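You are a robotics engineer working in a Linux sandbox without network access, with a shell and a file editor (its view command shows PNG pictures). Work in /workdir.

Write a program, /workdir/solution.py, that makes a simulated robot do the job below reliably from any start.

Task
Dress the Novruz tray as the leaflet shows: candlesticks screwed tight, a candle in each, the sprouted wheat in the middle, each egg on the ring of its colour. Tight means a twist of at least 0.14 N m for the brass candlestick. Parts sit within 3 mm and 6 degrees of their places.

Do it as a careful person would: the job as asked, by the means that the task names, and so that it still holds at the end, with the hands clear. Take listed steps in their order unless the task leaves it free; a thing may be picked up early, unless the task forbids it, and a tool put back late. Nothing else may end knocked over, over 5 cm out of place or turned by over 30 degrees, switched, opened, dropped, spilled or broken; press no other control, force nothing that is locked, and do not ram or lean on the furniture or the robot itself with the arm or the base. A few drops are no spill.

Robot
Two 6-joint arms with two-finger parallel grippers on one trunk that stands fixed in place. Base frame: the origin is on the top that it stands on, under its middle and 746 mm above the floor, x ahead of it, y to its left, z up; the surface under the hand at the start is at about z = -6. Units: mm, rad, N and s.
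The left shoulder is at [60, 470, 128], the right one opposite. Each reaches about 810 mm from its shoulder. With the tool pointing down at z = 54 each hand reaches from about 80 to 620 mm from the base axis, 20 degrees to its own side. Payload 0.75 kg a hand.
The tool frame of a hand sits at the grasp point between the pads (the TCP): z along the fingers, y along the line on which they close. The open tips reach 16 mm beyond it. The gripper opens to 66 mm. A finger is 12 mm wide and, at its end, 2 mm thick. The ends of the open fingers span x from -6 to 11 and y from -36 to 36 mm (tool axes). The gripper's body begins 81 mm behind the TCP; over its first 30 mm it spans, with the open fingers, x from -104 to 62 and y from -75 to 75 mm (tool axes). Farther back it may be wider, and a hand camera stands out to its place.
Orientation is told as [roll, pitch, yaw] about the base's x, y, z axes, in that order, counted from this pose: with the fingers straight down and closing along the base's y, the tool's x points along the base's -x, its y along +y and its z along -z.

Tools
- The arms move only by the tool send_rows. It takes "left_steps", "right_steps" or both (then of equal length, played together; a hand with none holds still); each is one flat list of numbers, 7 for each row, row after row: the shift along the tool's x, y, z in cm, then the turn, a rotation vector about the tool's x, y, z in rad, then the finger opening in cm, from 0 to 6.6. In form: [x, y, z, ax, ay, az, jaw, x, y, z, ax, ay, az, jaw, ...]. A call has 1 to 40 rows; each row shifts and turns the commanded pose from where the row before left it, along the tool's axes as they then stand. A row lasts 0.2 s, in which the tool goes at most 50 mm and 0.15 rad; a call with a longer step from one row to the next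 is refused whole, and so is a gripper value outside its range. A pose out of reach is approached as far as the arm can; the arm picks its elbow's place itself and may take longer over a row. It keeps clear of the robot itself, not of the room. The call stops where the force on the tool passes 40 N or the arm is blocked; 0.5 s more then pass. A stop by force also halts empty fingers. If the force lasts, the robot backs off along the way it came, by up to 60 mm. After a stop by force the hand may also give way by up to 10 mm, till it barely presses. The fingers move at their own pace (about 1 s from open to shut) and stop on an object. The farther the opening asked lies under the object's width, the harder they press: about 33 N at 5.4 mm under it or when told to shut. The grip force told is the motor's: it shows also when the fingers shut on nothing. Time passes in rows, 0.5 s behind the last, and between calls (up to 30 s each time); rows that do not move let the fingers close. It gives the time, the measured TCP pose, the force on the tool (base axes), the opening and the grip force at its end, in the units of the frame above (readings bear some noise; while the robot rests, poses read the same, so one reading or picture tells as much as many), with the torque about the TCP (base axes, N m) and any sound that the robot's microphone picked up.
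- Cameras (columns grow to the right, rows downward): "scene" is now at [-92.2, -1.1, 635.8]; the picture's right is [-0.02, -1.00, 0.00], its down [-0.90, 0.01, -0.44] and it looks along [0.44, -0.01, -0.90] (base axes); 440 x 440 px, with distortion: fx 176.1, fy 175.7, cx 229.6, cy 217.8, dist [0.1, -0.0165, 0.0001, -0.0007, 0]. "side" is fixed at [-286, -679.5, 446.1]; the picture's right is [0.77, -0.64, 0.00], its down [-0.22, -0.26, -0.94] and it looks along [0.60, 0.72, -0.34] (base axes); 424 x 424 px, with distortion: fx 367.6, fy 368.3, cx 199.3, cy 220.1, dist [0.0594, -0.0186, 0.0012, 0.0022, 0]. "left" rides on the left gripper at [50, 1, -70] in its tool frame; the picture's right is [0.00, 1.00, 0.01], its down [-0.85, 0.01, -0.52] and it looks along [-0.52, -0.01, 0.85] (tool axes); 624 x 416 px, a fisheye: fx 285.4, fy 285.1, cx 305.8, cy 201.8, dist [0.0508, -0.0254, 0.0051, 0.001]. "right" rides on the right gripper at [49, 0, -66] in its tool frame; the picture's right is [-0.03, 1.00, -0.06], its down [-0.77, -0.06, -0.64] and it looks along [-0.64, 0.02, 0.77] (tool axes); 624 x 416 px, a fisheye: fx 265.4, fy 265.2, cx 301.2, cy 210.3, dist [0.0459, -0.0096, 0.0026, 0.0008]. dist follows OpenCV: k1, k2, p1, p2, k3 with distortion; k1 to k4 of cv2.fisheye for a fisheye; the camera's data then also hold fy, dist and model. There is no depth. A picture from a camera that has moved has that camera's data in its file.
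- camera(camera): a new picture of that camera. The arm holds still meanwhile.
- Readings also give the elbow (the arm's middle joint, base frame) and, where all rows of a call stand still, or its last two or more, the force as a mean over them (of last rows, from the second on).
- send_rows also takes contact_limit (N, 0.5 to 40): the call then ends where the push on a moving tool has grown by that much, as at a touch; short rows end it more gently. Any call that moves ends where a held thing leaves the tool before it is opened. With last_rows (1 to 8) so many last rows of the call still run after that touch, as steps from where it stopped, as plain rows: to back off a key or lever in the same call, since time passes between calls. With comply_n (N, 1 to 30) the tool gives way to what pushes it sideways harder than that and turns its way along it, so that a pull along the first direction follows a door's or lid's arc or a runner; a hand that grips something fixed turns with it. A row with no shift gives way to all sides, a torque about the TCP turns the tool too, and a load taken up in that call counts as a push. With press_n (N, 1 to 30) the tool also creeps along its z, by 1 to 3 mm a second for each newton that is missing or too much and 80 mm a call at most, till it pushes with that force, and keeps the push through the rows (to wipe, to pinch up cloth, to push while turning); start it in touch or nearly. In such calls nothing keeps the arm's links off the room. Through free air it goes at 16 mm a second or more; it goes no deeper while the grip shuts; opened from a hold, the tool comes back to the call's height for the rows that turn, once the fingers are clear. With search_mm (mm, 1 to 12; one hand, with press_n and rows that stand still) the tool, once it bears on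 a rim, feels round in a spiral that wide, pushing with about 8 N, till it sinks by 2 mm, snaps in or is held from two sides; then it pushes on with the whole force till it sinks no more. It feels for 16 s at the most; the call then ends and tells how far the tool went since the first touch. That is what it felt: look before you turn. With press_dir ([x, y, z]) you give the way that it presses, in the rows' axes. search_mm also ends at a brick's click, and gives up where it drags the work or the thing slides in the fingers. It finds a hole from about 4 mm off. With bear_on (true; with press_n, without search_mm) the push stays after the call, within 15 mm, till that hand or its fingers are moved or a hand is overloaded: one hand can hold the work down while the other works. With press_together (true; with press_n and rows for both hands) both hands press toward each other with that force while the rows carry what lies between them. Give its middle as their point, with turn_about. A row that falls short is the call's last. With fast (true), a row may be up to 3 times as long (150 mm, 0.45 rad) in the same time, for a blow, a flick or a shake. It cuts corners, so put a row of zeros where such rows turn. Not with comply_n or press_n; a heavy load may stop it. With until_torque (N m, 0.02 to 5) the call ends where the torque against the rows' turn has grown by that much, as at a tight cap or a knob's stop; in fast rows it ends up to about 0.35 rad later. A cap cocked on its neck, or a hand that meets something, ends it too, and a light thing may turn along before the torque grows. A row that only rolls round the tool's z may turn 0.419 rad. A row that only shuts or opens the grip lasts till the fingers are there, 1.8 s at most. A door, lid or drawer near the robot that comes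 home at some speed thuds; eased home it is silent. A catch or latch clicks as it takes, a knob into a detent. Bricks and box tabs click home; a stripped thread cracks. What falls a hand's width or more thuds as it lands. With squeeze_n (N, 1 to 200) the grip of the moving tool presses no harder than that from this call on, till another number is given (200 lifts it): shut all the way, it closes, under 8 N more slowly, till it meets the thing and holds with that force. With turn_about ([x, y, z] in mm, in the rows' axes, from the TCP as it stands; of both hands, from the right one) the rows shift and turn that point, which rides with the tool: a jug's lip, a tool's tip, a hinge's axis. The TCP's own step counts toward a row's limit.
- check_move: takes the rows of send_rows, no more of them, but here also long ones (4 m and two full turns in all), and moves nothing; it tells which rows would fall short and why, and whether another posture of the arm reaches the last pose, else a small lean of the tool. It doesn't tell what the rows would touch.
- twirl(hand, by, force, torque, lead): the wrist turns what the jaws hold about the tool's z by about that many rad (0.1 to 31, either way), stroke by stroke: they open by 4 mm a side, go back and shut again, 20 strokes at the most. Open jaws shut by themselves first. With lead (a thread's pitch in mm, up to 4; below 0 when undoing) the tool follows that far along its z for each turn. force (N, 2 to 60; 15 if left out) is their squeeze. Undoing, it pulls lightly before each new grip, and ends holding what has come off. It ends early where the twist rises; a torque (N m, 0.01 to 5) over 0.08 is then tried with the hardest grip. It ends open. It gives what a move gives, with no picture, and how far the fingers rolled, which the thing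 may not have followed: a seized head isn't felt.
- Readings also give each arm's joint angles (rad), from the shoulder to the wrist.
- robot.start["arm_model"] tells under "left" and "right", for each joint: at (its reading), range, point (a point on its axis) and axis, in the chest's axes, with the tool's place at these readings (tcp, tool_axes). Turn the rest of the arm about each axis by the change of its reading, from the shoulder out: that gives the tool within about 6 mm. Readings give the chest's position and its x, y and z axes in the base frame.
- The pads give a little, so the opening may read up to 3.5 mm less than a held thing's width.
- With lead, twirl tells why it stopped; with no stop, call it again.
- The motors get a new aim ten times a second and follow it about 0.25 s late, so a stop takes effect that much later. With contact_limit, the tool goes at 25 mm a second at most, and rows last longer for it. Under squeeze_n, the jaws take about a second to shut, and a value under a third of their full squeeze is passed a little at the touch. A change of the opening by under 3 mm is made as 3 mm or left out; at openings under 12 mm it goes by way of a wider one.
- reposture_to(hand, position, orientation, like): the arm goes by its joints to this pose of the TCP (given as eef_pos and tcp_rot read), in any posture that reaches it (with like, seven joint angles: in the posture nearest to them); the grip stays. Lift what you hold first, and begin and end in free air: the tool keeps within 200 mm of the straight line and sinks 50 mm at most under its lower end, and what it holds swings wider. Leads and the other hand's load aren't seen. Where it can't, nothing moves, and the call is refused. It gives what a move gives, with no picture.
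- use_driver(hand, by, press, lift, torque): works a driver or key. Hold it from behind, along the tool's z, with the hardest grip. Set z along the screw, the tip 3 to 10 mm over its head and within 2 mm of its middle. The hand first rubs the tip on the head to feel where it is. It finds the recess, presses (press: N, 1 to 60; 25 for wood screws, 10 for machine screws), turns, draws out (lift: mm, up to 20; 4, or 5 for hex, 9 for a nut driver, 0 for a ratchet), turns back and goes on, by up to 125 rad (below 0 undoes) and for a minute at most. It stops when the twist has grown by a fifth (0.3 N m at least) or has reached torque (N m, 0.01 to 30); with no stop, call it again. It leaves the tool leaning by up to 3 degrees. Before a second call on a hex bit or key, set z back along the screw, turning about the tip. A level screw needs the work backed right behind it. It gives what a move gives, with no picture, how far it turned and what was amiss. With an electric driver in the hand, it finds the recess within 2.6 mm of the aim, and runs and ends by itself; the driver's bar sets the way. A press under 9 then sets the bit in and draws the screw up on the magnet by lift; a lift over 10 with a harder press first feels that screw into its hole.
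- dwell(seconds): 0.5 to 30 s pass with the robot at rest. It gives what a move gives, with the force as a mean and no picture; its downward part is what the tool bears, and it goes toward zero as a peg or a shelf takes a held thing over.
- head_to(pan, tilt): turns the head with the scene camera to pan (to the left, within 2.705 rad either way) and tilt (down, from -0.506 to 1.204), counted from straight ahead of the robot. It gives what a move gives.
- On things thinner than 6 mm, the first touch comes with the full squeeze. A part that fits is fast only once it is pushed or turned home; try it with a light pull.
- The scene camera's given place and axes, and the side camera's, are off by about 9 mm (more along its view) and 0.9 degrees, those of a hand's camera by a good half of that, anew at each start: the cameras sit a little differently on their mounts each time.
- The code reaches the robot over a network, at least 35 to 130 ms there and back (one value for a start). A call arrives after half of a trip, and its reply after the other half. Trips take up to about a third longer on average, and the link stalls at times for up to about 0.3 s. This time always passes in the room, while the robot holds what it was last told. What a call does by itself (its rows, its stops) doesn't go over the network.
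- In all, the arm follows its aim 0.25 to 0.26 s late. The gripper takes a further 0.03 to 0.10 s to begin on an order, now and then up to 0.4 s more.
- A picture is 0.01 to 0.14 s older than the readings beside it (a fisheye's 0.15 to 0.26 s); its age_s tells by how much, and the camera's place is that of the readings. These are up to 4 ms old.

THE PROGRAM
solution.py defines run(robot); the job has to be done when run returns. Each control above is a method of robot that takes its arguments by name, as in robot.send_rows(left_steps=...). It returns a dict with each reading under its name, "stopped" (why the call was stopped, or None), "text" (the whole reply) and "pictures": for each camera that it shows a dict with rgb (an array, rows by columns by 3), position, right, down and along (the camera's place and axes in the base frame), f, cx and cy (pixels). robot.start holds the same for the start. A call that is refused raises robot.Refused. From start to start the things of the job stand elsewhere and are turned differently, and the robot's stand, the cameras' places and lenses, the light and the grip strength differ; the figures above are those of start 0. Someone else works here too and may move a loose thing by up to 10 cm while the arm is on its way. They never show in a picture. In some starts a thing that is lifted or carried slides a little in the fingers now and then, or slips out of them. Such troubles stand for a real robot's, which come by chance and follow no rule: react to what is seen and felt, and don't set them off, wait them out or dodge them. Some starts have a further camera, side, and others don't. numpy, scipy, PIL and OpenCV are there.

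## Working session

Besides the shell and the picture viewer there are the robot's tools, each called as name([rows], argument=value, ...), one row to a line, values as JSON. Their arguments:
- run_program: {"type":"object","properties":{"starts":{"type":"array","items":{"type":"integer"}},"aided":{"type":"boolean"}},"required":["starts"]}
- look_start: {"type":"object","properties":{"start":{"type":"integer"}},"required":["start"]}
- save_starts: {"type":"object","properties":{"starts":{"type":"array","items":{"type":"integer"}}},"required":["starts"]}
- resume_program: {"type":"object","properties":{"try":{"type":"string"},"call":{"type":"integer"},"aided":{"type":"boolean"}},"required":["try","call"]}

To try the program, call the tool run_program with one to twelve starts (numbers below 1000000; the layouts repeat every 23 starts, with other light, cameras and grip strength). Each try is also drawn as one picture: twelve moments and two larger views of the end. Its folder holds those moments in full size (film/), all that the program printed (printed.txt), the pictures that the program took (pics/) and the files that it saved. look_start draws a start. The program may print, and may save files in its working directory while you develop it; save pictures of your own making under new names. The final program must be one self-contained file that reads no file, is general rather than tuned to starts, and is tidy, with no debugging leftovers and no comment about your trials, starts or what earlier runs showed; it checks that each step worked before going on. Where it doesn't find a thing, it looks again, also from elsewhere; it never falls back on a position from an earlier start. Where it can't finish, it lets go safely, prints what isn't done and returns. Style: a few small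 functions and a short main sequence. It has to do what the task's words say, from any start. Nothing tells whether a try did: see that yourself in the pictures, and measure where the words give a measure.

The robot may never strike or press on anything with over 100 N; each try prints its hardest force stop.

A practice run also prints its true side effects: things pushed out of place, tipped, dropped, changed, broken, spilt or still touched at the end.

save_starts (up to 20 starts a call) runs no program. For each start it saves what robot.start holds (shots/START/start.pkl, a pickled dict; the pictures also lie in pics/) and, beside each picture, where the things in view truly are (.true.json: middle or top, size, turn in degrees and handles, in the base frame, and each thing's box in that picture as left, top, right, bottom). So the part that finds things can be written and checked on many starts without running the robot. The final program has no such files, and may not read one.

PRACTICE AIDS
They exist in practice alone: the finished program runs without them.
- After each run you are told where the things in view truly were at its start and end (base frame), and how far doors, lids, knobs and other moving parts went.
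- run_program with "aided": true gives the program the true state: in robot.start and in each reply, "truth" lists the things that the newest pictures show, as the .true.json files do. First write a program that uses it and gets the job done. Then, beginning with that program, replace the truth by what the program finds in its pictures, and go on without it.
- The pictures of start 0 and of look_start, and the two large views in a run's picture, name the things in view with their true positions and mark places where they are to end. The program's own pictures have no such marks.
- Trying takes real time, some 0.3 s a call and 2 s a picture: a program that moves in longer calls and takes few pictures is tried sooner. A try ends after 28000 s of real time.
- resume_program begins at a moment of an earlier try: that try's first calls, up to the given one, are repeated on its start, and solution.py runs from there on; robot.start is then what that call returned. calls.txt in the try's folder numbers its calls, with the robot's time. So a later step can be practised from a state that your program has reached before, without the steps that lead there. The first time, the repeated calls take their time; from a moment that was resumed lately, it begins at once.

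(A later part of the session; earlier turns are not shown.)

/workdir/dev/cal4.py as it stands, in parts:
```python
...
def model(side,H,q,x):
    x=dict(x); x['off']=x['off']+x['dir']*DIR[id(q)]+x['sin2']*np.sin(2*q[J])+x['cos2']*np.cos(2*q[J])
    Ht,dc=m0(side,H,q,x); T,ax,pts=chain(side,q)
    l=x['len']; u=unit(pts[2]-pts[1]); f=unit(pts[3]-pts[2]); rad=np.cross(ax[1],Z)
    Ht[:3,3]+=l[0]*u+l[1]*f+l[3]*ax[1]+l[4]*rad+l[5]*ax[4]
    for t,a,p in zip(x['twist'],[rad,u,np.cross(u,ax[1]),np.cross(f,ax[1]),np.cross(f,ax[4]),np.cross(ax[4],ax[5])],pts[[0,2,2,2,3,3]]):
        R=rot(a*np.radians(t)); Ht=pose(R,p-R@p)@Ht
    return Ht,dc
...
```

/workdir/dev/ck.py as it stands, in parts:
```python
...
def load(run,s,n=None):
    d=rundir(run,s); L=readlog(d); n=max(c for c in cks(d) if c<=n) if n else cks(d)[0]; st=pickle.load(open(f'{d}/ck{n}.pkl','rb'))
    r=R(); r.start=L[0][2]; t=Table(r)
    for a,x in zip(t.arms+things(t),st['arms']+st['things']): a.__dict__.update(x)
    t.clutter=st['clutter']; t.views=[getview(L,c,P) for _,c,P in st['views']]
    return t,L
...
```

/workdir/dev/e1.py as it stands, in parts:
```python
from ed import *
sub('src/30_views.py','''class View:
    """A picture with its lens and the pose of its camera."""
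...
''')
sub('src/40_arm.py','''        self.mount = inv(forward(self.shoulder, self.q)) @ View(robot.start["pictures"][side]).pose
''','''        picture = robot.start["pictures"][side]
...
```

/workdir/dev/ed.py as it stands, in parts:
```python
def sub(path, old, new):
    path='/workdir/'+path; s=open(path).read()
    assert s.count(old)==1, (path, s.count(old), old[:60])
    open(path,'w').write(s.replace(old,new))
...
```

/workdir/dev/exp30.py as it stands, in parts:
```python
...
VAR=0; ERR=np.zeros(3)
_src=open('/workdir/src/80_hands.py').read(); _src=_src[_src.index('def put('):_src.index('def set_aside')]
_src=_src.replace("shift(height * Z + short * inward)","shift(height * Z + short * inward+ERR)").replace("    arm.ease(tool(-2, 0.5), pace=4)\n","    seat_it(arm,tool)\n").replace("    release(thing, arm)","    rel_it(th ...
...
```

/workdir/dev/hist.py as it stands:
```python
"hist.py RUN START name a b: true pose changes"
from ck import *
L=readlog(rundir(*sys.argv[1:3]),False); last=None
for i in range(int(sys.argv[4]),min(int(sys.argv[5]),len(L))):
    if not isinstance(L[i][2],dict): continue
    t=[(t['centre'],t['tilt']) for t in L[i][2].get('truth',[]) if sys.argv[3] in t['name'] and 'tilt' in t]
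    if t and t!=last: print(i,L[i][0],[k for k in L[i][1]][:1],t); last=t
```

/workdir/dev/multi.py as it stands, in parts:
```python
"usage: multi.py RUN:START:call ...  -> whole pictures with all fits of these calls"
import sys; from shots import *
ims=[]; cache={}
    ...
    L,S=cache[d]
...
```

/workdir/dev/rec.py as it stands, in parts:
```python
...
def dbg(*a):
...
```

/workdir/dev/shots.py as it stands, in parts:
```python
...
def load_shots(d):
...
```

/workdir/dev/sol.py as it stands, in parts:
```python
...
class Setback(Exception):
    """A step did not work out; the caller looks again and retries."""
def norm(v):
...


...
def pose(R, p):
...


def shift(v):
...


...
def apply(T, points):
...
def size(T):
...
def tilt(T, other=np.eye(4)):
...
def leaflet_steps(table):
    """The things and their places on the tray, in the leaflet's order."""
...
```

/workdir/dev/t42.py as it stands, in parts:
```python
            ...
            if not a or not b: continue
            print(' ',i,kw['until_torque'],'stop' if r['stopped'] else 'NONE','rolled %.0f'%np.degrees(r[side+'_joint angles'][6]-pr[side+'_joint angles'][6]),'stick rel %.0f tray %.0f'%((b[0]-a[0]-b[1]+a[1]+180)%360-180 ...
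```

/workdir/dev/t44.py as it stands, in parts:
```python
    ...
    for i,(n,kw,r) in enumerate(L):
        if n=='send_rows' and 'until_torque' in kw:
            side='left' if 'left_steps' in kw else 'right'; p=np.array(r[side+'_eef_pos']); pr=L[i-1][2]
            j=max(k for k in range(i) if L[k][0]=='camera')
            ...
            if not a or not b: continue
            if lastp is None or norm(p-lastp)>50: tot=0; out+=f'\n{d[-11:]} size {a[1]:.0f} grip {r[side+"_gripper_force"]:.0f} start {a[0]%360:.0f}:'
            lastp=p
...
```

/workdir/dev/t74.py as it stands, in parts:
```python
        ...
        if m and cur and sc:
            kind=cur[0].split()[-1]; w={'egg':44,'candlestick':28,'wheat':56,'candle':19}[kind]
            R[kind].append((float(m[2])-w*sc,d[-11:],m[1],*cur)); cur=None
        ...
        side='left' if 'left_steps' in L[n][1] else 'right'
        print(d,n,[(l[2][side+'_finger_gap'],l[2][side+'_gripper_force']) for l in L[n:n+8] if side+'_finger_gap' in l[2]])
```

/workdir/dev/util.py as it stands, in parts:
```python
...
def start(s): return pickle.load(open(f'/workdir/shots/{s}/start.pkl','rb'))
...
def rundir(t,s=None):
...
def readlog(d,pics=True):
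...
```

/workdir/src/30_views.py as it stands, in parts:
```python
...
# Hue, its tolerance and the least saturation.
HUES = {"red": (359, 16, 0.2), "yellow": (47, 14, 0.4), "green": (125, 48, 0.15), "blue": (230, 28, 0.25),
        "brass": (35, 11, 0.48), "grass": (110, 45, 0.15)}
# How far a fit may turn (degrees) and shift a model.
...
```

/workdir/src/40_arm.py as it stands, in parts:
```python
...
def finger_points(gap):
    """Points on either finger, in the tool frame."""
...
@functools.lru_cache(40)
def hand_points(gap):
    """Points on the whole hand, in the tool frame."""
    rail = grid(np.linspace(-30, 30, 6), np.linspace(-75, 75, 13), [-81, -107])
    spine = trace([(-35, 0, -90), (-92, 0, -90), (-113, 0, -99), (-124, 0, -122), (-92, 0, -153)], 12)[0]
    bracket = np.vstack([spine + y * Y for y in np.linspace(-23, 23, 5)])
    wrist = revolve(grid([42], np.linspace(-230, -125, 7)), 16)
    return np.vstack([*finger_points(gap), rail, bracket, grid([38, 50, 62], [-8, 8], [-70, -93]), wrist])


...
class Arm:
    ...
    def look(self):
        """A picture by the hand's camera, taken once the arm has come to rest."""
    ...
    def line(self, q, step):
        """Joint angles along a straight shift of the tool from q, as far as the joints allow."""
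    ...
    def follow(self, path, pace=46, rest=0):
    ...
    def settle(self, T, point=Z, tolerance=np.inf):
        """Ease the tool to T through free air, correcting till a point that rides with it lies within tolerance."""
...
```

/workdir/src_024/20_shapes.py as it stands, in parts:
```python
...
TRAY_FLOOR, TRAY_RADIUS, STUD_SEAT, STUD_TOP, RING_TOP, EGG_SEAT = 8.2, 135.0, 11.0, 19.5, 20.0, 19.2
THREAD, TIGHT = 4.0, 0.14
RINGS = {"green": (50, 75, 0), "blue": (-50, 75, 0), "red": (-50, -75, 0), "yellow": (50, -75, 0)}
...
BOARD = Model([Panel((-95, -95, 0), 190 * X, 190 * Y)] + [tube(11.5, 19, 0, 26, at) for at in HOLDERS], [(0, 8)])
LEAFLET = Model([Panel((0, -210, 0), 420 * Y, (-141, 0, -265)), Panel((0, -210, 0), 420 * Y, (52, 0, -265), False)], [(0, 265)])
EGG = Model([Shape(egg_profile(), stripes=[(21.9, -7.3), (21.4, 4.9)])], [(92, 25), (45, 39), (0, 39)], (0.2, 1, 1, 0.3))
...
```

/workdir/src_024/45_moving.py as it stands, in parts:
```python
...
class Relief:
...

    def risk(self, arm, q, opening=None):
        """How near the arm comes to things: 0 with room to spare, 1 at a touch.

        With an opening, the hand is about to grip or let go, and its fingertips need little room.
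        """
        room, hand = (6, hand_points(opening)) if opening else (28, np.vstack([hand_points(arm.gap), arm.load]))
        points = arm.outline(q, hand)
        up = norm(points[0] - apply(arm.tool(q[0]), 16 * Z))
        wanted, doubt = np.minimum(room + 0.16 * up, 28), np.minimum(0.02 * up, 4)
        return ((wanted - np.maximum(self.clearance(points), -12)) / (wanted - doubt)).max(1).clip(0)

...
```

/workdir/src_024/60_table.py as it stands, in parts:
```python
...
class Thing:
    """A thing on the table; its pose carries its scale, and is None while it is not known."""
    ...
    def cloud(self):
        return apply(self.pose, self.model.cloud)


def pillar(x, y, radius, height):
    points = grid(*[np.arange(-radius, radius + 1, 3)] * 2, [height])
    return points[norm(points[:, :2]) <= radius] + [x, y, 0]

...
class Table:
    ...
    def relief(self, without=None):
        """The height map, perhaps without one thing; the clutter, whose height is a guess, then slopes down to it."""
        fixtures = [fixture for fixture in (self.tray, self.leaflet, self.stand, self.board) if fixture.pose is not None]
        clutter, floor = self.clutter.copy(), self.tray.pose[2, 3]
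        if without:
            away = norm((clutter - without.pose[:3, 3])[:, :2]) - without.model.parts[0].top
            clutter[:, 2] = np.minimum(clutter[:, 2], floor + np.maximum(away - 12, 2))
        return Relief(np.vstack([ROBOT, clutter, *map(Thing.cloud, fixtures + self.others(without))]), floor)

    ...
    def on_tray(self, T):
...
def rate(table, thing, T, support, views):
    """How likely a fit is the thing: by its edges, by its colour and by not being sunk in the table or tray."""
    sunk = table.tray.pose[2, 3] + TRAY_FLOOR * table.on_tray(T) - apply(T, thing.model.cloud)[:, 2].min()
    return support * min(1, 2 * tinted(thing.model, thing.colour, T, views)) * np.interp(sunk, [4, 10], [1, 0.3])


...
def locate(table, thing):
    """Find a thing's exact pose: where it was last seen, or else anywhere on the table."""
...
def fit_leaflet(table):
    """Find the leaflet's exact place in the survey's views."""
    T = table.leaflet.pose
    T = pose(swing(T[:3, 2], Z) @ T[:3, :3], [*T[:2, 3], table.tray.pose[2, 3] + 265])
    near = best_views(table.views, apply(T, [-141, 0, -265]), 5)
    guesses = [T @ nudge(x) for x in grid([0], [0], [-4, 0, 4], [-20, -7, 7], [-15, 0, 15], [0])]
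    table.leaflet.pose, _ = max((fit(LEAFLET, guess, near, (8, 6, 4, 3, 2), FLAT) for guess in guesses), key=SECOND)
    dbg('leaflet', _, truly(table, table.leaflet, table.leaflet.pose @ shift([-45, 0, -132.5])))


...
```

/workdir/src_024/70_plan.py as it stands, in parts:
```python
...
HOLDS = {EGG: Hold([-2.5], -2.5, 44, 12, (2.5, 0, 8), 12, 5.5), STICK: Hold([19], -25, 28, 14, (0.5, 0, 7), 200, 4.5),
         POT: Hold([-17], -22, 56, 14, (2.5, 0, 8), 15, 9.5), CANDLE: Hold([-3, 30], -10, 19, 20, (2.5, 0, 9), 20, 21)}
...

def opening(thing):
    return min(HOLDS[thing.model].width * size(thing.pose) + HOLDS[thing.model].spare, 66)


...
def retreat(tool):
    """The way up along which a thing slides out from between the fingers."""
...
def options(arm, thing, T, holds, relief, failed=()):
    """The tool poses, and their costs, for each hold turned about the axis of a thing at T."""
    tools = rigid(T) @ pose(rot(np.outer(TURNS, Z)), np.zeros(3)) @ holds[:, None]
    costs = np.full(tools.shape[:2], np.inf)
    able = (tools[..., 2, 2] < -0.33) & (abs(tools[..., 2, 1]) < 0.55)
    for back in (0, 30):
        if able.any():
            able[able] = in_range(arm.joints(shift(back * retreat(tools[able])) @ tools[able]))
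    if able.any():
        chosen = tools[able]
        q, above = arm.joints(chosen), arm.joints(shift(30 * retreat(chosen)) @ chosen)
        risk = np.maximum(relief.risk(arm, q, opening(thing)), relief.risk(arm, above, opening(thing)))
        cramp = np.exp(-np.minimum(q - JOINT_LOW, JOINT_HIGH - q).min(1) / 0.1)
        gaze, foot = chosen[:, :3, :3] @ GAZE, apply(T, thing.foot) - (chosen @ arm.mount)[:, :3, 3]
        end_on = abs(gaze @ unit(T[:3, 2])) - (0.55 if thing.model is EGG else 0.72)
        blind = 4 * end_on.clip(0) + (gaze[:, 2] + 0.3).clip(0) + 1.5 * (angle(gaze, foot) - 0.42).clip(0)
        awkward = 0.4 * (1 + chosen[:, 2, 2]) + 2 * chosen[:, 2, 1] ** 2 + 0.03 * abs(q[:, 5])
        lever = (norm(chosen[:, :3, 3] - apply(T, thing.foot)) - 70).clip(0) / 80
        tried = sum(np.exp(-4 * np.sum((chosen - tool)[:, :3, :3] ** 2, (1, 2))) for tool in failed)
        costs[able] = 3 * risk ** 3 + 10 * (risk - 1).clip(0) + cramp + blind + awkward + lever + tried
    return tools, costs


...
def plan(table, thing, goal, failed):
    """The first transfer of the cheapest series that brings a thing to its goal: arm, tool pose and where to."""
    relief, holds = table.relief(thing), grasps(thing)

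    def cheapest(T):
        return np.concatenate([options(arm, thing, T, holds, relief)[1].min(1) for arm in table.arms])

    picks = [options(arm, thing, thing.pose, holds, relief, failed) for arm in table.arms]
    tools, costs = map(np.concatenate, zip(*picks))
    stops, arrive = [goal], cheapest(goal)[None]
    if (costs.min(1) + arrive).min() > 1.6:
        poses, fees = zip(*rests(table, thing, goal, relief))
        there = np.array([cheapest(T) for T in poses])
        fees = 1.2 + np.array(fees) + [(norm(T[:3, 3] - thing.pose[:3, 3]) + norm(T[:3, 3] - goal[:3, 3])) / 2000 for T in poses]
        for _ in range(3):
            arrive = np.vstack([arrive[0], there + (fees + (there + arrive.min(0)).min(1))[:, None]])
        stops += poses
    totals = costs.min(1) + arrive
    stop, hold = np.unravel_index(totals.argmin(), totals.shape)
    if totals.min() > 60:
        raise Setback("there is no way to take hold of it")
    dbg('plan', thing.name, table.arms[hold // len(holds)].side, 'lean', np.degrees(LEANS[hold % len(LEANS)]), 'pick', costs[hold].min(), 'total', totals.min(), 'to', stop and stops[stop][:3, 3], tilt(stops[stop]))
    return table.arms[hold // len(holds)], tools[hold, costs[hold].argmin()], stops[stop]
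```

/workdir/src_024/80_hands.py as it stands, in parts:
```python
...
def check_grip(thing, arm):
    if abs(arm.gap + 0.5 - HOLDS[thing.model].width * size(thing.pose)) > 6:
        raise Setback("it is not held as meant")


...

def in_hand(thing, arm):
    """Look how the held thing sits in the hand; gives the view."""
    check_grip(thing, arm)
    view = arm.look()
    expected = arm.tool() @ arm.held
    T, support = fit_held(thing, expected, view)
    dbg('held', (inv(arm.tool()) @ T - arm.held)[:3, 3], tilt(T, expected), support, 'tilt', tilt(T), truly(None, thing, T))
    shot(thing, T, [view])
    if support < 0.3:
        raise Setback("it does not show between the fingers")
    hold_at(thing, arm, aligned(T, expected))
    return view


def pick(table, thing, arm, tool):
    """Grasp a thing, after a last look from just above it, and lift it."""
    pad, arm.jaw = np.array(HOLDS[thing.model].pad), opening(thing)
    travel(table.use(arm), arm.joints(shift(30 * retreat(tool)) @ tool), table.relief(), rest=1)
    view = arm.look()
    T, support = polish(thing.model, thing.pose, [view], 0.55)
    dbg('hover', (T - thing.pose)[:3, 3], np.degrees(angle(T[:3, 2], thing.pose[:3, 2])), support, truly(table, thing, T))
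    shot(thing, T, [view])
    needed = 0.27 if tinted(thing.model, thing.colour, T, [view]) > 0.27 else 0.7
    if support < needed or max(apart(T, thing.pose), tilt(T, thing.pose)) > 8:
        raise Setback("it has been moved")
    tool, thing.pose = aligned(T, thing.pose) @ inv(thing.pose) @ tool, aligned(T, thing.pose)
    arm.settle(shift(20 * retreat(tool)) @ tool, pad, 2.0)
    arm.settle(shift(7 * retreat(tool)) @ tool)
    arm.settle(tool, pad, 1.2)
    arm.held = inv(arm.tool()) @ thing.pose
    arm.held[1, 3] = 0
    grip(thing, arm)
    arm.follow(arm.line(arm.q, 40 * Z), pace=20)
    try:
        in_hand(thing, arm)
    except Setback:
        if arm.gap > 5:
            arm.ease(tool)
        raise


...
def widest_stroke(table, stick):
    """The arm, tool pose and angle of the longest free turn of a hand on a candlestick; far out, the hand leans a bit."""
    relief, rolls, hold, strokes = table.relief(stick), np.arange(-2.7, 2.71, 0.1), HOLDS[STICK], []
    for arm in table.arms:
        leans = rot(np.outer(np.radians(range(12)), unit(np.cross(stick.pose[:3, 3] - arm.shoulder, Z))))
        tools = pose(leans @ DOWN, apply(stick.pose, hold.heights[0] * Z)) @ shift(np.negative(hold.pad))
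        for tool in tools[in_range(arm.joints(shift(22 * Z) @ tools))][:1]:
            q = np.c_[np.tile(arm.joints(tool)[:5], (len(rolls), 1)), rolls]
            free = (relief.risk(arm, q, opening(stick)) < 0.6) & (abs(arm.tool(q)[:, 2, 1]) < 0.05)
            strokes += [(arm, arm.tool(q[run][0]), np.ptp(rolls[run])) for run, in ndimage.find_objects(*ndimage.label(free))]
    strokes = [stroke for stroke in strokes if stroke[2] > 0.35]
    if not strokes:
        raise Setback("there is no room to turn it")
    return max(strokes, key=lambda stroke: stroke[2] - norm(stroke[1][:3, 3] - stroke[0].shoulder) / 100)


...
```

```bash
cd /workdir/dev; cat > e2.py <<'EOF'
from ed import *
sub('src/30_views.py','"yellow": (47, 14, 0.4)','"yellow": (45, 14, 0.4)')
sub('src/30_views.py','"brass": (35, 11, 0.48)','"brass": (35, 12, 0.48)')
sub('src/60_table.py','''    """How likely a fit is the thing: by its edges, by its colour and by not being sunk in the table or tray."""
    sunk = table.tray.pose[2, 3] + TRAY_FLOOR * table.on_tray(T) - apply(T, thing.model.cloud)[:, 2].min()
''','''    """How likely a fit is the thing: by its edges and colour, and by not being sunk in the table or a drawing on the leaflet."""
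    behind, aside, _ = apply(inv(table.leaflet.pose), T[:3, 3])
    if behind > -LEAFLET_FOOT and abs(aside) < 210:
        return 0
    sunk = table.tray.pose[2, 3] + TRAY_FLOOR * table.on_tray(T) - apply(T, thing.model.cloud)[:, 2].min()
''')
sub('src/20_shapes.py','THREAD, TIGHT = 4.0, 0.14','THREAD, TIGHT, LEAFLET_FOOT = 4.0, 0.14, 141')
sub('src/20_shapes.py','(-141, 0, -265)','(-LEAFLET_FOOT, 0, -265)')
sub('src/60_table.py','[-141, 0, -265]','[-LEAFLET_FOOT, 0, -265]')
sub('src/70_plan.py','totals.min() > 60','totals.min() > 35')
# closed fingers count too
sub('src/40_arm.py','''def hand_points(gap):
    """Points on the whole hand, in the tool frame."""''','''def hand_points(*gaps):
    """Points on the whole hand, with the fingers at each of the gaps, in the tool frame."""''')
sub('src/40_arm.py','return np.vstack([*finger_points(gap), rail,','''fingers = [finger for gap in gaps for finger in finger_points(gap)]
    return np.vstack([*fingers, rail,''')
sub('src/45_moving.py','def risk(self, arm, q, opening=None):','def risk(self, arm, q, gaps=()):')
sub('src/45_moving.py','With an opening, the hand is about to grip or let go, and its fingertips need little room.','With gaps, the fingers are about to go from one to the other, and their tips need little room.')
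sub('src/45_moving.py','(6, hand_points(opening)) if opening else','(6, hand_points(*gaps)) if gaps else')
sub('src/70_plan.py','''def opening(thing):
    return min(HOLDS[thing.model].width * size(thing.pose) + HOLDS[thing.model].spare, 66)
''','''def width(thing):
    return HOLDS[thing.model].width * size(thing.pose)


def opening(thing):
    return min(width(thing) + HOLDS[thing.model].spare, 66)
''')
sub('src/70_plan.py','risk = np.maximum(relief.risk(arm, q, opening(thing)), relief.risk(arm, above, opening(thing)))','risk = np.maximum(*(relief.risk(arm, joints, (opening(thing), width(thing))) for joints in (q, above)))')
sub('src/80_hands.py','relief.risk(arm, q, opening(stick))','relief.risk(arm, q, [opening(stick)])')
sub('src/80_hands.py','HOLDS[thing.model].width * size(thing.pose))','width(thing))')
sub('src/60_table.py','''        return apply(self.pose, self.model.cloud)
''','''        return apply(self.pose, self.model.cloud)

    def berth(self):
        """The points to keep clear of; an egg on its side rolls off at a touch, so it gets more room."""
        return apply(self.pose, self.model.cloud * (1.18 if self.model is EGG and tilt(self.pose) > 60 else 1))
''')
sub('src/60_table.py','map(Thing.cloud, fixtures','map(Thing.berth, fixtures')
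sub('src/80_hands.py','''def pick(table, thing, arm, tool):
''','''def descend(thing, arm, tool, by_cloth):
    """Lower the fingers round a thing. Beside cloth they hug its outline, so that their backs push the cloth away."""
    backs = (25, 20, 14, 7, 0) if by_cloth else (20, 7, 0)
    for back in backs:
        T = shift(back * retreat(tool)) @ tool
        if by_cloth:
            x, y, z = apply(inv(T), thing.cloud()).T
            arm.jaw = min(2 * abs(y[(z < 16) & (abs(x - 3) < 14 - z / 2)]).max(initial=12) + 5, opening(thing))
        arm.settle(T, np.array(HOLDS[thing.model].pad), {25: 1.2, backs[0]: 2.0 - 0.8 * by_cloth, 0: 1.2}.get(back, np.inf))


def pick(table, thing, arm, tool):
''')
sub('src/80_hands.py',"{25: 1.2, backs[0]","{backs[0]")
sub('src/80_hands.py','    pad, arm.jaw = np.array(HOLDS[thing.model].pad), opening(thing)\n','    arm.jaw = opening(thing)\n')
sub('src/80_hands.py','''    arm.settle(shift(20 * retreat(tool)) @ tool, pad, 2.0)
    arm.settle(shift(7 * retreat(tool)) @ tool)
    arm.settle(tool, pad, 1.2)
''','''    by_cloth = thing.model is EGG and norm((table.clutter - thing.pose[:3, 3])[:, :2]).min() < 30
    descend(thing, arm, tool, by_cloth)
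''')
sub('src/80_hands.py','''    try:
        in_hand(thing, arm)
''','''    try:
        if by_cloth and arm.gap > width(thing) - 0.8:
            raise Setback("cloth is caught with it")
        in_hand(thing, arm)
''')
EOF
python3 e2.py; cat exp30.py | head -20
cat > exp31.py <<'EOF'


def dress_tray(table):
    thing=next(e for e in table.eggs if e.colour=='red'); place=dict(leaflet_steps(table))[thing]
    jeans=lambda:[t['centre'] for t in REC.truth if 'jeans' in t['name']]
    locate(table,thing); dbg('jeans',jeans())
    goal = table.tray.pose @ shift(place)
    arm, tool, stop = plan(table, thing, goal, [])
    try:
        pick(table, thing, arm, tool); dbg('jeans',jeans())
        arm.follow(arm.line(arm.q,60*Z)); arm.look(); dbg('jeans',jeans())
    except Setback as s: dbg('SETBACK',s)
EOF
echo /workdir/runs/024_start72/ck524.pkl > resume.txt; ./build.sh exp31.py
cat > t75.py <<'EOF'
from ck import *
import time
np.set_printoptions(precision=1,suppress=True,linewidth=200)
sol.dbg=print
t,L=load(24,74,499); th=[e for e in t.eggs if e.colour=='blue'][0]; S=load_shots(rundir(24,74))
th.pose=[s for s in S if s[0]>499 and s[1]==th.name][0][2]
t0=time.time(); plan(t,th,t.tray.pose@shift(dict(leaflet_steps(t))[th]),[]); print(time.time()-t0)
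t,L=load(24,72,524); th=[e for e in t.eggs if e.colour=='red'][0]; S=load_shots(rundir(24,72))
th.pose=[s for s in S if s[0]>524 and s[1]==th.name][0][2]
t0=time.time(); arm,tool,stop=plan(t,th,t.tray.pose@shift(dict(leaflet_steps(t))[th]),[]); print(time.time()-t0)
arm.settle=lambda T,p,tol:print(arm.jaw,T[:3,2],apply(T,16*Z)-th.pose[:3,3],tol)
descend(th,arm,tool,True)
EOF
python3 t75.py; ./dl.sh 24 74 499 512
```

```text
import inspect as _I
VAR=0; ERR=np.zeros(3)
_src=open('/workdir/src/80_hands.py').read(); _src=_src[_src.index('def put('):_src.index('def set_aside')]
_src=_src.replace("shift(height * Z + short * inward)","shift(height * Z + short * inward+ERR)").replace("    arm.ease(tool(-2, 0.5), pace=4)\n","    seat_it(arm,tool)\n").replace("    release(thing, arm)","    rel_it(thing,arm)")
exec(_src)
def seat_it(arm,tool):
    home=tool([-2,-2,-2,-3.5][VAR],0.5)
    if VAR<2: arm.ease(home,pace=4)
    else: arm.ease(*shift(1.0 * level(np.arange(6) * np.pi / 2.5)) @ home, home, pace=3)
def rel_it(thing,arm):
    tr=lambda:[(t['centre'][2],t['tilt']) for t in REC.truth if t['name'].startswith(thing.colour+' dyed')]
    a=tr(); arm.load = arm.load[:0]
    if VAR==0: arm.stay()
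    p=arm.tool()[:3,3]; arm.grip(opening(thing)); b=tr(); jump=arm.tool()[:3,3]-p
    arm.follow(arm.line(arm.q, 30 * retreat(arm.tool())), pace=10); dbg('EXP',VAR,thing.colour,arm.side,LEAN,ERR[:2],a,b,tr(),jump)
def dress_tray(table):
    global VAR,ERR,LEAN
    rng=np.random.default_rng(1); steps=leaflet_steps(table)[3:7]
    for k in range(14):
        thing,place=steps[k%4]; ERR=np.r_[rng.normal(0,.7,2),0]; LEAN=[-18,-36,-54,-63,-45][k%5]
plan blue egg left lean -63.0 pick 2.265082941672951 total 3.0484481000625028 to 0 1.5401240517246494e-05
1.9653632640838623
plan red egg left lean 99.0 pick 0.24396849536666376 total 4.528462290402989 to [100.  200.   20.3] 100.0
1.4015977382659912
37.2593105490721 [-0.  -0.2 -1. ] [ 6.1  0.7 17.4] 1.2
44.81050336178089 [-0.  -0.2 -1. ] [ 5.8 -0.1 12.5] inf
49.67233068232099 [-0.  -0.2 -1. ] [ 5.5 -1.   6.6] inf
51.70637324709628 [-0.  -0.2 -1. ] [ 5.1 -2.  -0.3] inf
51.70637324709628 [-0.  -0.2 -1. ] [ 4.7 -3.1 -7.3] 1.2
[499 964s] inspect blue egg [156.5 220.8  12.9] 84.13 0.9 <err 0.8 1.0 0.6 tilt 84>
[499 964s] plan blue egg left lean -54.0 pick 2.13 total 2.69 to 0 0.0
[499 964s] travel 3.97
[501 970s] hover [-0.2 -0.2 -0.3] 0.57 0.83 <err 0.6 0.8 0.3 tilt 84>
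[502 972s] settle [ 2.  -0.2 -0.4] [ 1.4 -1.3  0.2  2.  -8.6 -2.6]
[503 973s] settle [-1.5  0.8 -1.7] [-2.2  5.7  1.7  0.7  0.8  0.7]
[504 974s] settle [ 0.7 -1.9  0.7] [-1.1  3.7 -6.8 -2.6  3.5 11.5]
[505 976s] settle [ 0.6 -1.4  0.4] [ 0.2  2.  -2.9 -5.1  0.   5.7]
[506 977s] settle [ 0.7  0.8 -0.5] [-0.4  1.6 -2.8 10.3  0.5 -7. ]
[507 979s] grip 0 45.6
[509 981s] held [ 0.4  0.2 -0.8] 0.61 0.73 tilt 82.82 <err 0.9 0.7 0.2 tilt 84>
[509 981s] carry 0.53 [-1.7  0.4  2.   1.2  1.  -2.2]
[509 981s] travel 4.83
[511 986s] held [ 0.1  0.  -0.3] 2.02 0.63 tilt 2.4 <err -0.2 -0.0 0.4 tilt 2>
[511 986s] tray [-1.   0.7 -1. ] 0.8
[511 986s]   rel [-3.9 -0.8 23. ] <true -2.8 -0.3 21.8 tilt 2>
[512 988s] settle [-1.6 -0.9 -1.3] [  0.3   1.6  -5.7 -11.5  -6.5   9.7]
```

```bash
cd /workdir/dev; python3 hist.py 24 74 green 497 512 | head -20; python3 near.py 24 74 green 500 510 | head -20; RAW=1 python3 multi.py 24:74:497 24:74:499 24:74:501 24:74:509; cat near.py
```

```text
497 camera ['camera'] [([179.0, 275.0, 22.0], 85)]
507 send_rows ['left_steps'] [([179.0, 276.0, 22.0], 86)]
508 send_rows ['left_steps'] [([48.0, 268.0, 15.0], 81)]
509 camera ['camera'] [([33.0, 272.0, 14.0], 90)]
510 send_rows ['left_steps'] [([-489.0, -741.0, -725.0], 71)]
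511 camera ['camera'] [([-494.0, -734.0, -725.0], 71)]
500 left 17 [166.7 221.8  46.9] gap 58.7 d 49.5 [-13.1  29.4 -15. ] [153.6 252.8  58.1] [179.0, 275.0, 22.0]
502 left 5 [163.9 220.9  37.3] gap 58.7 d 44.2 [-16.9  29.4 -26. ] [156.8 258.4  56.4] [179.0, 275.0, 22.0]
503 left 3 [160.5 221.8  35.9] gap 58.7 d 44.5 [-16.9  29.4 -26. ] [154.  259.3  55.3] [179.0, 275.0, 22.0]
504 left 5 [160.8 220.4  25.6] gap 58.7 d 36.9 [-21.   29.4 -38. ] [161.  265.2  52.7] [179.0, 275.0, 22.0]
505 left 4 [159.6 221.7  18.3] gap 58.7 d 31.8 [-21.   29.4 -38. ] [159.5 266.4  45.5] [179.0, 275.0, 22.0]
506 left 3 [159.8 223.7  17.5] gap 58.7 d 31.0 [-21.   29.4 -38. ] [159.6 268.2  45.2] [179.0, 275.0, 22.0]
507 left 3 [159.1 224.8  16.8] gap 45.6 d 27.6 [-21.   22.8 -38. ] [164.3 265.7  43.4] [179.0, 276.0, 22.0]
508 left 5 [155.7 228.8  54. ] gap 45.6 d 55.8 [-13.1  22.8 -15. ] [148.7 256.1  65. ] [48.0, 268.0, 15.0]
510 left 19 [173.6  94.   59.1] gap 45.6 d 121.5 [ 30.  75. -81.] [117.2 190.5  83.6] [-489.0, -741.0, -725.0]
"near.py RUN START name a b: nearest arm point to a thing's true centre"
from ck import *
np.set_printoptions(precision=1,suppress=True,linewidth=200)
run,s,name,a,b=sys.argv[1:6]; t,L=load(run,s,int(a)); c=None
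for n in range(int(a),int(b)+1):
    r=L[n][2]; x=[x for x in r['truth'] if name in x['name']]
    if x and c is None: c=np.array(x[0]['centre'])
    if L[n][0]=='send_rows' and c is not None:
        arm=t.arms['right_steps' in L[n][1]]; arm.read(r); hp=hand_points(arm.gap); P=arm.outline(arm.q[None],hp)[0]; d=norm(P-c); k=d.argmin()
        print(n,arm.side,len(list(L[n][1].values())[0])//7,arm.tool()[:3,3],'gap',arm.gap,'d %.1f'%d[k],hp[k] if k<len(hp) else 'forearm',P[k],x and x[0]['centre'])
```

View /workdir/v/a.png

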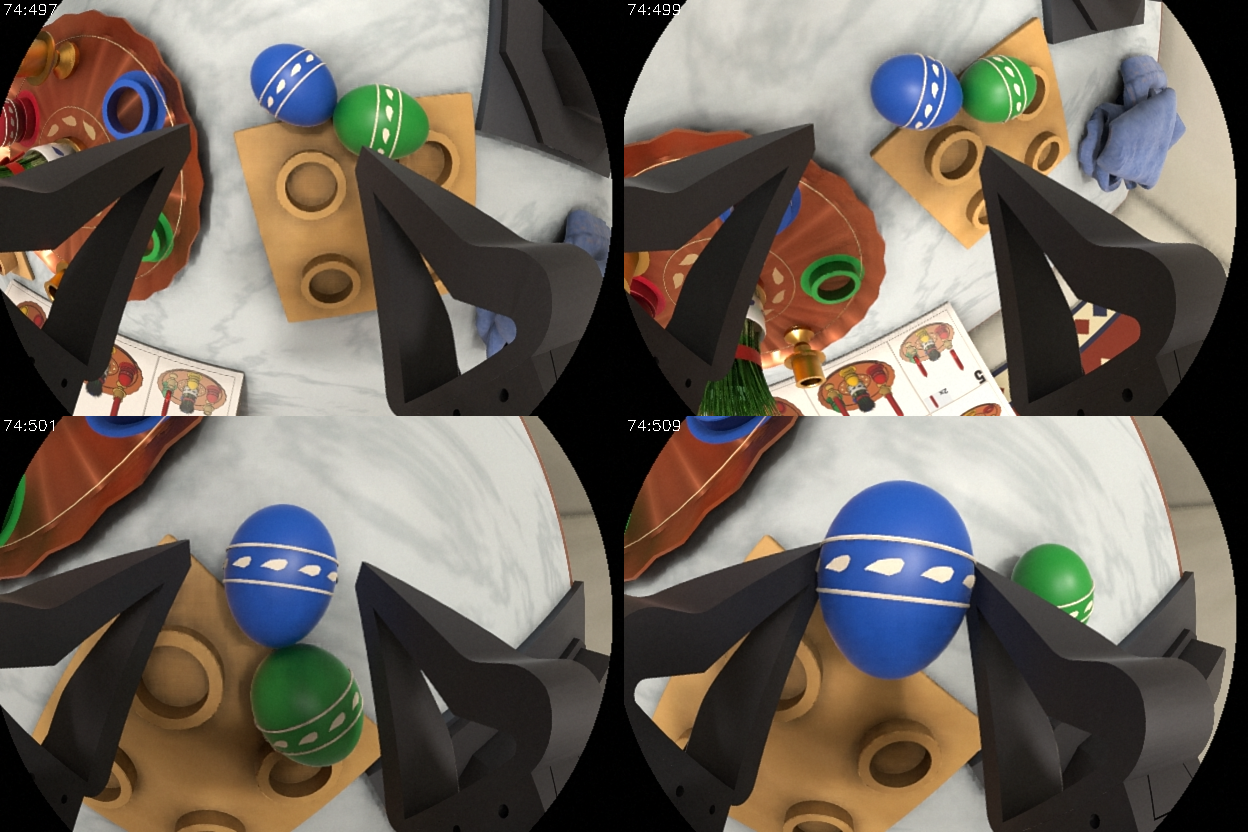

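```bash
cd /workdir/dev; cat > t76.py <<'EOF'
from util import *
import itertools
for s in range(23):
    try: T=start(s)
    except Exception: print(s,'none'); continue
    A={}
    for p in glob.glob(f'/workdir/shots/{s}/pics/*.true.json'):
        for t in json.load(open(p))['things']:
            if 'size' in t: A[t['name'],tuple(t['centre'])]=t
    M=[t for t in A.values() if any(w in t['name'] for w in('dyed','candlestick','wheat')) or t['name'].endswith('candle')]
    for a,b in itertools.combinations(M,2):
        d=np.linalg.norm(np.subtract(a['centre'],b['centre']))
        if d<(a['size'][2]+b['size'][2])/2+8 and ('egg' in a['name'] or 'egg' in b['name']): print(s,a['name'],a['centre'],a['tilt'],b['name'],b['centre'],b['tilt'],round(d))
EOF
python3 t76.py; grep -n "roll\|stroke\|SETB" ../runs/024_start70/dbg.txt | sed -n 14,60p | cut -c1-260
```

```text
3 blue dyed egg [321.0, 176.0, 21.0] 101 yellow dyed egg [386.0, 181.0, 21.0] 84 65
5 green dyed egg [179.0, 275.0, 22.0] 85 blue dyed egg [163.0, 218.0, 13.0] 84 60
10 none
220:[227 481s] roll 5.4 2.68 26.3 {'stopped': 'stopped in row 40 (right hand): the torque grew by the amount asked; the commanded pose is now the measured one'}
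224:[233 493s] stroke [ 0.  -0.2  0.1] 0.58 <err 1.8 -1.4 0.3 tilt 0>
229:[239 515s] roll 0.6 -2.12 26.9 {}
233:[243 520s] stroke [-0.1 -0.1 -0.2] 0.53 <err -0.0 -0.4 0.1 tilt 0>
238:[249 527s] roll 5.4 -2.64 27.2 {'stopped': 'stopped in row 3 (right hand): the torque grew by the amount asked; the commanded pose is now the measured one'}
242:[254 530s] stroke [-0.1 -0.1 -0.1] 0.53 <err 0.1 -0.4 0.2 tilt 0>
246:[259 548s] roll 0.6 -2.11 23.0 {}
250:[264 552s] stroke [-0.  -0.1 -0.2] 0.61 <err 1.0 -0.5 0.4 tilt 0>
255:[270 560s] roll 5.4 -2.3 26.6 {'stopped': 'stopped in row 5 (right hand): the torque grew by the amount asked; the commanded pose is now the measured one'}
259:[275 564s] stroke [-0.1 -0.1 -0.2] 0.56 <err 0.3 -1.2 -0.1 tilt 0>
263:[280 584s] roll 0.6 -2.1 26.0 {}
267:[284 588s] stroke [ 0.  -0.2 -0.1] 0.57 <err 0.6 -1.3 0.2 tilt 0>
271:[289 594s] roll 5.4 -2.64 27.2 {'stopped': 'stopped in row 3 (right hand): the torque grew by the amount asked; the commanded pose is now the measured one'}
275:[293 597s] stroke [-0.1 -0.1 -0.1] 0.61 <err 0.5 -1.4 0.3 tilt 0>
279:[298 617s] roll 0.6 -2.1 23.0 {}
283:[303 621s] stroke [-0.  -0.2  0.1] 0.57 <err 1.0 -1.1 0.3 tilt 0>
287:[308 627s] roll 5.4 -2.65 27.2 {'stopped': 'stopped in row 3 (right hand): the torque grew by the amount asked; the commanded pose is now the measured one'}
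291:[312 630s] stroke [-0.  -0.2 -0.1] 0.6 <err 0.8 -1.2 0.1 tilt 0>
295:[317 650s] roll 0.6 -2.1 23.5 {}
299:[321 655s] stroke [ 0.1 -0.2  0.1] 0.61 <err 0.3 -0.9 0.1 tilt 0>
305:[328 666s] roll 5.4 -1.43 0.0 {'stopped': 'stopped in row 10 (right hand): the held thing left the tool; the commanded pose is now the measured one'}
306:[328 666s] SETBACK candlestick stopped in row 10 (right hand): the held thing left the tool; the commanded pose is now the measured one
321:[344 688s] stroke [ 0.1 -0.1  0.2] 0.61 <err -1.2 -0.5 -0.1 tilt 0>
328:[352 701s] roll 5.4 -1.65 24.1 {'stopped': 'stopped in row 9 (right hand): the torque grew by the amount asked; the commanded pose is now the measured one'}
332:[356 706s] stroke [-0.1 -0.1 -0. ] 0.61 <err -0.1 -0.6 -0.0 tilt 0>
337:[362 726s] roll 0.6 -2.12 26.6 {}
341:[367 731s] stroke [-0.1 -0.2  0. ] 0.5 <err 0.8 -0.6 0.0 tilt 0>
346:[373 738s] roll 5.4 -2.66 26.6 {'stopped': 'stopped in row 2 (right hand): the torque grew by the amount asked; the commanded pose is now the measured one'}
350:[378 741s] stroke [-0.  -0.2 -0.1] 0.52 <err 0.9 -0.7 0.0 tilt 0>
353:[382 746s] roll 0.6 -2.67 26.6 {'stopped': 'stopped in row 4 (right hand): the torque grew by the amount asked; the commanded pose is now the measured one'}
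```

resume_program(try="024_start72", call=524, aided=true)

```text
start 72: the program ran to its end; ended at 1048 s after 17 calls; force stops 0; side effects: kh egg red is still touched; picture: runs/025_start72/film.png
truly, at the start (base frame, mm): copper novruz tray middle [241.0, 30.0, 9.0], turned 179.0 degrees; green dyed egg middle [107.0, 291.0, 21.0], turned 30.0 degrees; blue dyed egg middle [321.0, 176.0, 21.0], turned -83.0 degrees; yellow dyed egg middle [386.0, 181.0, 21.0], turned -17.0 degrees; red dyed egg middle [372.0, 406.0, 21.0], turned 80.0 degrees; red novruz candle middle [338.0, -207.0, 74.0], turned 90.0 degrees; red novruz candle middle [334.0, -271.0, 74.0], turned -6.0 degrees; pot of sprouted wheat middle [252.0, -345.0, 60.0], turned -81.0 degrees; brass candlestick middle [236.0, -175.0, 28.0], turned -160.0 degrees; brass candlestick middle [282.0, -253.0, 28.0], turned -11.0 degrees; leaflet middle [544.0, -51.0, 131.0], turned -97.0 degrees; candle board middle [270.0, -261.0, 16.0], turned -94.0 degrees; egg stand middle [311.0, 294.0, 9.0], turned -87.0 degrees; blue jeans middle [421.0, 531.0, 32.0], its own corners (two of the hem, then the upper outer ends) [[594.0, 572.0, 22.0], [454.0, 629.0, 24.0], [347.0, 637.0, 1.0], [393.0, 536.0, 5.0]], the middle of its top edge [336.0, 554.0, 0.0], 24% lying open
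truly, at the end (base frame, mm): copper novruz tray middle [237.0, 37.0, 9.0], turned -177.0 degrees; green dyed egg middle [187.0, -46.0, 40.0], turned -77.0 degrees; blue dyed egg middle [294.0, -41.0, 39.0], turned -147.0 degrees; yellow dyed egg middle [386.0, 181.0, 21.0], turned -17.0 degrees; red dyed egg middle [363.0, 407.0, 112.0], turned 77.0 degrees; red novruz candle middle [338.0, -207.0, 74.0], turned 90.0 degrees; red novruz candle middle [334.0, -271.0, 74.0], turned -6.0 degrees; pot of sprouted wheat middle [237.0, 37.0, 60.0], turned -111.0 degrees; brass candlestick middle [339.0, 42.0, 39.0], turned -115.0 degrees; brass candlestick middle [135.0, 32.0, 39.0], turned -29.0 degrees; blue jeans middle [420.0, 528.0, 26.0], its own corners (two of the hem, then the upper outer ends) [[595.0, 574.0, 13.0], [455.0, 629.0, 23.0], [347.0, 636.0, 1.0], [393.0, 536.0, 5.0]], the middle of its top edge [336.0, 554.0, 0.0], 25% lying open; egg stand middle [309.0, 294.0, 9.0], turned -88.0 degrees; yellow t-shirt middle [342.0, -524.0, 34.0], its own corners (two of the hem, then the upper outer ends) [[353.0, -444.0, 0.0], [366.0, -521.0, 0.0], [243.0, -533.0, -1.0], [420.0, -469.0, 1.0]], the middle of its top edge [283.0, -611.0, 0.0], 17% lying open; candle board middle [270.0, -261.0, 16.0], turned -94.0 degrees; tin of metal polish middle [557.0, -442.0, 30.0], turned -67.0 degrees; spool of red ribbon middle [572.0, -591.0, 31.0], turned -100.0 degrees
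```

```bash
cd /workdir/dev; cat ../runs/025_start72/dbg.txt | cut -c1-150; cat t44.py; cat > t77.py <<'EOF'
from util import *
import sys
np.set_printoptions(precision=2,suppress=True,linewidth=200)
L=readlog(rundir(24,70),False)
for n,(name,kw,r) in enumerate(L[:390]):
    if kw.get('until_torque'):
        s='left' if 'left_steps' in kw else 'right'; p=L[n-1][2]
        print(n,s,round(kw['until_torque'],3),round(kw[s+'_steps'][5]*40,1),'|',p[s+'_wrist_torque'],r[s+'_wrist_torque'],p[s+'_force'],r[s+'_force'],p[s+'_finger_gap'],r[s+'_finger_gap'],p[s+'_gripper_force'],r[s+'_gripper_force'],np.subtract(r[s+'_eef_pos'],p[s+'_eef_pos']),(r['stopped'] or '')[:18])
EOF
python3 t77.py
```

```text
[524 0s] resumed
[524 0s] travel 0.0
[526 1022s] travel 0.3
[528 1025s] inspect red egg [369.5 408.7  20. ] 101.31 0.76 <err -2.8 1.1 -0.6 tilt 101>
[528 1025s] jeans [[421.0, 530.0, 28.0]]
[528 1025s] plan red egg left lean 99.0 pick 0.26 total 4.54 to [100.  200.   20.3] 100.0
[528 1025s] travel 1.3
[530 1034s] hover [ 0.  -0.1  0.3] 0.38 0.8 <err -2.8 1.1 -0.3 tilt 101>
[531 1035s] settle [2.2 0.2 0. ] [ 3.7  2.2 -2.5 -5.7 -5.6  9.1]
[532 1036s] settle [-0.5  0.4 -0.3] [ 2.8  1.3  0.1 -2.9  2.6  8.3]
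[533 1038s] settle [ 1.   2.5 -0.7] [ 6.4 -0.   2.3  2.2 -7.5  4. ]
[534 1040s] settle [ 0.6 -0.2  0.6] [ 0.1 -1.8 -0.1 -1.  -1.8 -5.4]
[535 1041s] settle [ 0.3 -0.5  0.8] [-3.2 -0.4 -3.4  4.   4.3 -8.1]
[536 1043s] settle [ 0.2 -0.7  0.8] [-1.1 -0.2 -2.8 -1.7  4.3  9.7]
[537 1044s] grip 0 44.5
[539 1046s] held [ 0.  -0.  -1.2] 1.49 0.8 tilt 99.94 <err -3.5 1.4 -0.6 tilt 100>
[539 1046s] jeans [[420.0, 528.0, 26.0]]
[541 1048s] jeans [[420.0, 528.0, 26.0]]
[541 1048s] cpu 5.39 MB 409
from ck import *
import sys
for run in map(int,sys.argv[1:]):
  for d in sorted(glob.glob(f'../runs/{run:03d}_*')):
    L=readlog(d)
    def st(i,p):
        for j in range(i,len(L)):
            r=L[j][2]
            if isinstance(r,dict) and L[j][0]=='camera':
                s=[t for t in r['truth'] if 'candlestick' in t['name'] and 'size' in t]; tr=[t for t in r['truth'] if 'tray' in t['name']]
                if s and tr:
                    s=min(s,key=lambda t:norm(np.array(t['centre'])-p)); return s['yaw']-tr[0]['yaw'],tr[0]['size'][0]
    tot,lastp,out=0,None,''
    for i,(n,kw,r) in enumerate(L):
        if n=='send_rows' and 'until_torque' in kw:
            side='left' if 'left_steps' in kw else 'right'; p=np.array(r[side+'_eef_pos']); pr=L[i-1][2]
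            j=max(k for k in range(i) if L[k][0]=='camera')
            a,b=st(j,p),st(i,p)
            if not a or not b: continue
            if lastp is None or norm(p-lastp)>50: tot=0; out+=f'\n{d[-11:]} size {a[1]:.0f} grip {r[side+"_gripper_force"]:.0f} start {a[0]%360:.0f}:'
            lastp=p
            rolled=abs(np.degrees(r[side+'_joint angles'][6]-pr[side+'_joint angles'][6]))
            t=-(b[0]-a[0]); t=rolled+(t-rolled+180)%360-180; tot+=t
            if r['stopped'] or kw['until_torque']>0.1: out+=f' {"F" if kw["until_torque"]<0.1 else "S"}{"" if r["stopped"] else "!"}{tot:.0f}(slip {rolled-t:.0f})'
    print(out,end='')
114 left 0.07 5.4 | [0.17, 0.32, -0.06] [0.16, 0.07, 0.1] [0.6, -1.5, 9.2] [-0.3, 0.7, -0.2] 26.3 26.3 23.3 23.3 [ 0.7  0.5 -1.2] 
125 left 0.07 5.4 | [0.18, 0.2, -0.07] [0.07, 0.14, 0.18] [-0.5, 1.8, 4.2] [-1.5, -0.5, 3.8] 26.9 26.9 22.9 22.9 [-0.1 -0.5 -1.1] 
136 left 0.07 5.4 | [0.1, 0.1, -0.06] [-0.05, -0.04, -0.27] [-2.2, 2.5, 5.7] [-0.1, -0.3, -0.1] 27.2 26.9 23.1 23.0 [ 0.  -0.3 -1.3] stopped in row 37 
147 left 0.21 0.6 | [0.07, 0.14, 0.02] [0.13, 0.02, 0.06] [-2.0, 1.9, 3.3] [-0.1, 0.0, 0.8] 26.9 26.3 23.4 23.6 [-0.3 -0.9 -0.9] stopped in row 40 
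204 right 0.07 5.4 | [0.1, -0.05, -0.05] [0.01, 0.13, 0.15] [-0.1, -0.1, 1.7] [-0.5, -0.9, -1.2] 26.3 26.3 23.3 23.3 [ 0.2  0.3 -0.6] 
214 right 0.07 5.4 | [0.14, 0.0, -0.14] [-0.06, 0.24, 0.13] [2.0, 6.0, 4.7] [0.4, 1.9, -0.2] 26.6 26.3 23.2 23.0 [-1.8  0.9 -1. ] 
227 right 0.07 5.4 | [-0.09, 0.12, 0.01] [-0.16, -0.09, -0.11] [1.3, 2.6, 0.8] [1.3, 3.6, 1.4] 26.9 26.3 23.0 23.2 [-0.6  0.2 -0.6] stopped in row 40 
239 right 0.21 0.6 | [-0.16, 0.09, -0.01] [0.2, -0.05, 0.38] [2.7, 6.5, 0.5] [-2.2, -8.0, -5.0] 26.9 26.9 22.9 22.7 [ 0.  -0.7  0.5] 
249 right 0.07 5.4 | [-0.05, -0.02, -0.02] [0.05, 0.08, -0.29] [0.0, -2.5, 0.3] [-1.1, 0.1, -0.1] 26.9 27.2 23.1 22.6 [-0.2  0.   0. ] stopped in row 3 (
259 right 0.182 0.6 | [-0.18, 0.17, 0.04] [0.27, 0.02, 0.12] [1.8, 4.4, 1.6] [1.0, -2.8, -0.6] 26.6 23.0 22.6 23.4 [ 6.2 -1.   0.2] 
270 right 0.07 5.4 | [-0.21, 0.11, 0.02] [0.09, 0.0, -0.34] [3.9, 10.2, 4.1] [0.5, 1.0, 0.4] 26.9 26.6 23.5 22.9 [ 0.2  0.6 -0.2] stopped in row 5 (
280 right 0.154 0.6 | [-0.08, -0.08, -0.08] [0.11, 0.03, 0.12] [0.7, 1.0, 0.4] [3.2, 3.2, 1.0] 26.9 26.0 22.9 22.8 [3.7 0.1 0. ] 
289 right 0.07 5.4 | [-0.22, 0.04, -0.06] [0.03, 0.1, -0.26] [3.3, 8.9, 3.6] [1.0, 2.1, 0.3] 26.9 27.2 23.0 23.0 [ 0.2  0.2 -0.3] stopped in row 3 (
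298 right 0.154 0.6 | [0.04, -0.09, -0.05] [0.08, 0.03, 0.11] [-3.8, -7.0, -1.8] [5.5, 6.6, 0.4] 26.6 23.0 22.5 23.3 [ 6.5 -0.8  0. ] 
308 right 0.07 5.4 | [0.05, -0.07, -0.02] [0.03, 0.0, -0.27] [-0.9, -1.8, 0.4] [-0.2, -0.8, 0.0] 26.9 27.2 23.3 23.1 [0. 0. 0.] stopped in row 3 (
317 right 0.154 0.6 | [-0.19, 0.06, -0.02] [0.25, -0.12, 0.1] [3.2, 7.0, 4.3] [3.0, 0.0, -1.7] 26.6 23.5 23.5 22.9 [ 6.2 -0.6  0.4] 
328 right 0.07 5.4 | [-0.22, 0.03, 0.16] [-0.11, -0.04, -0.13] [-0.8, -1.0, -0.4] [1.5, 2.8, 0.2] 26.6 0.0 22.7 16.7 [15.  -8.9  1.3] stopped in row 10 
352 right 0.07 5.4 | [-0.11, 0.17, 0.11] [-0.13, 0.1, -0.34] [2.4, 6.3, 2.8] [-1.0, -4.9, -1.8] 26.6 24.1 23.3 22.8 [ 8.  -3.   0.2] stopped in row 9 (
362 right 0.21 0.6 | [-0.32, 0.12, 0.07] [-0.11, 0.13, 0.41] [2.5, 6.4, 3.3] [0.5, -2.8, -2.3] 26.6 26.6 22.7 22.8 [0.8 0.8 0.1] 
373 right 0.07 5.4 | [-0.13, 0.12, 0.0] [0.15, -0.02, -0.09] [-0.9, 0.3, 0.2] [0.9, 1.7, -0.7] 26.6 26.6 23.6 23.1 [0.4 0.5 0.1] stopped in row 2 (
382 right 0.182 0.6 | [-0.21, 0.06, -0.03] [-0.07, -0.06, -0.03] [-0.3, -2.0, 1.1] [0.7, 2.9, 0.4] 26.6 26.6 22.7 23.4 [0.2 0.2 0. ] stopped in row 4 (
```

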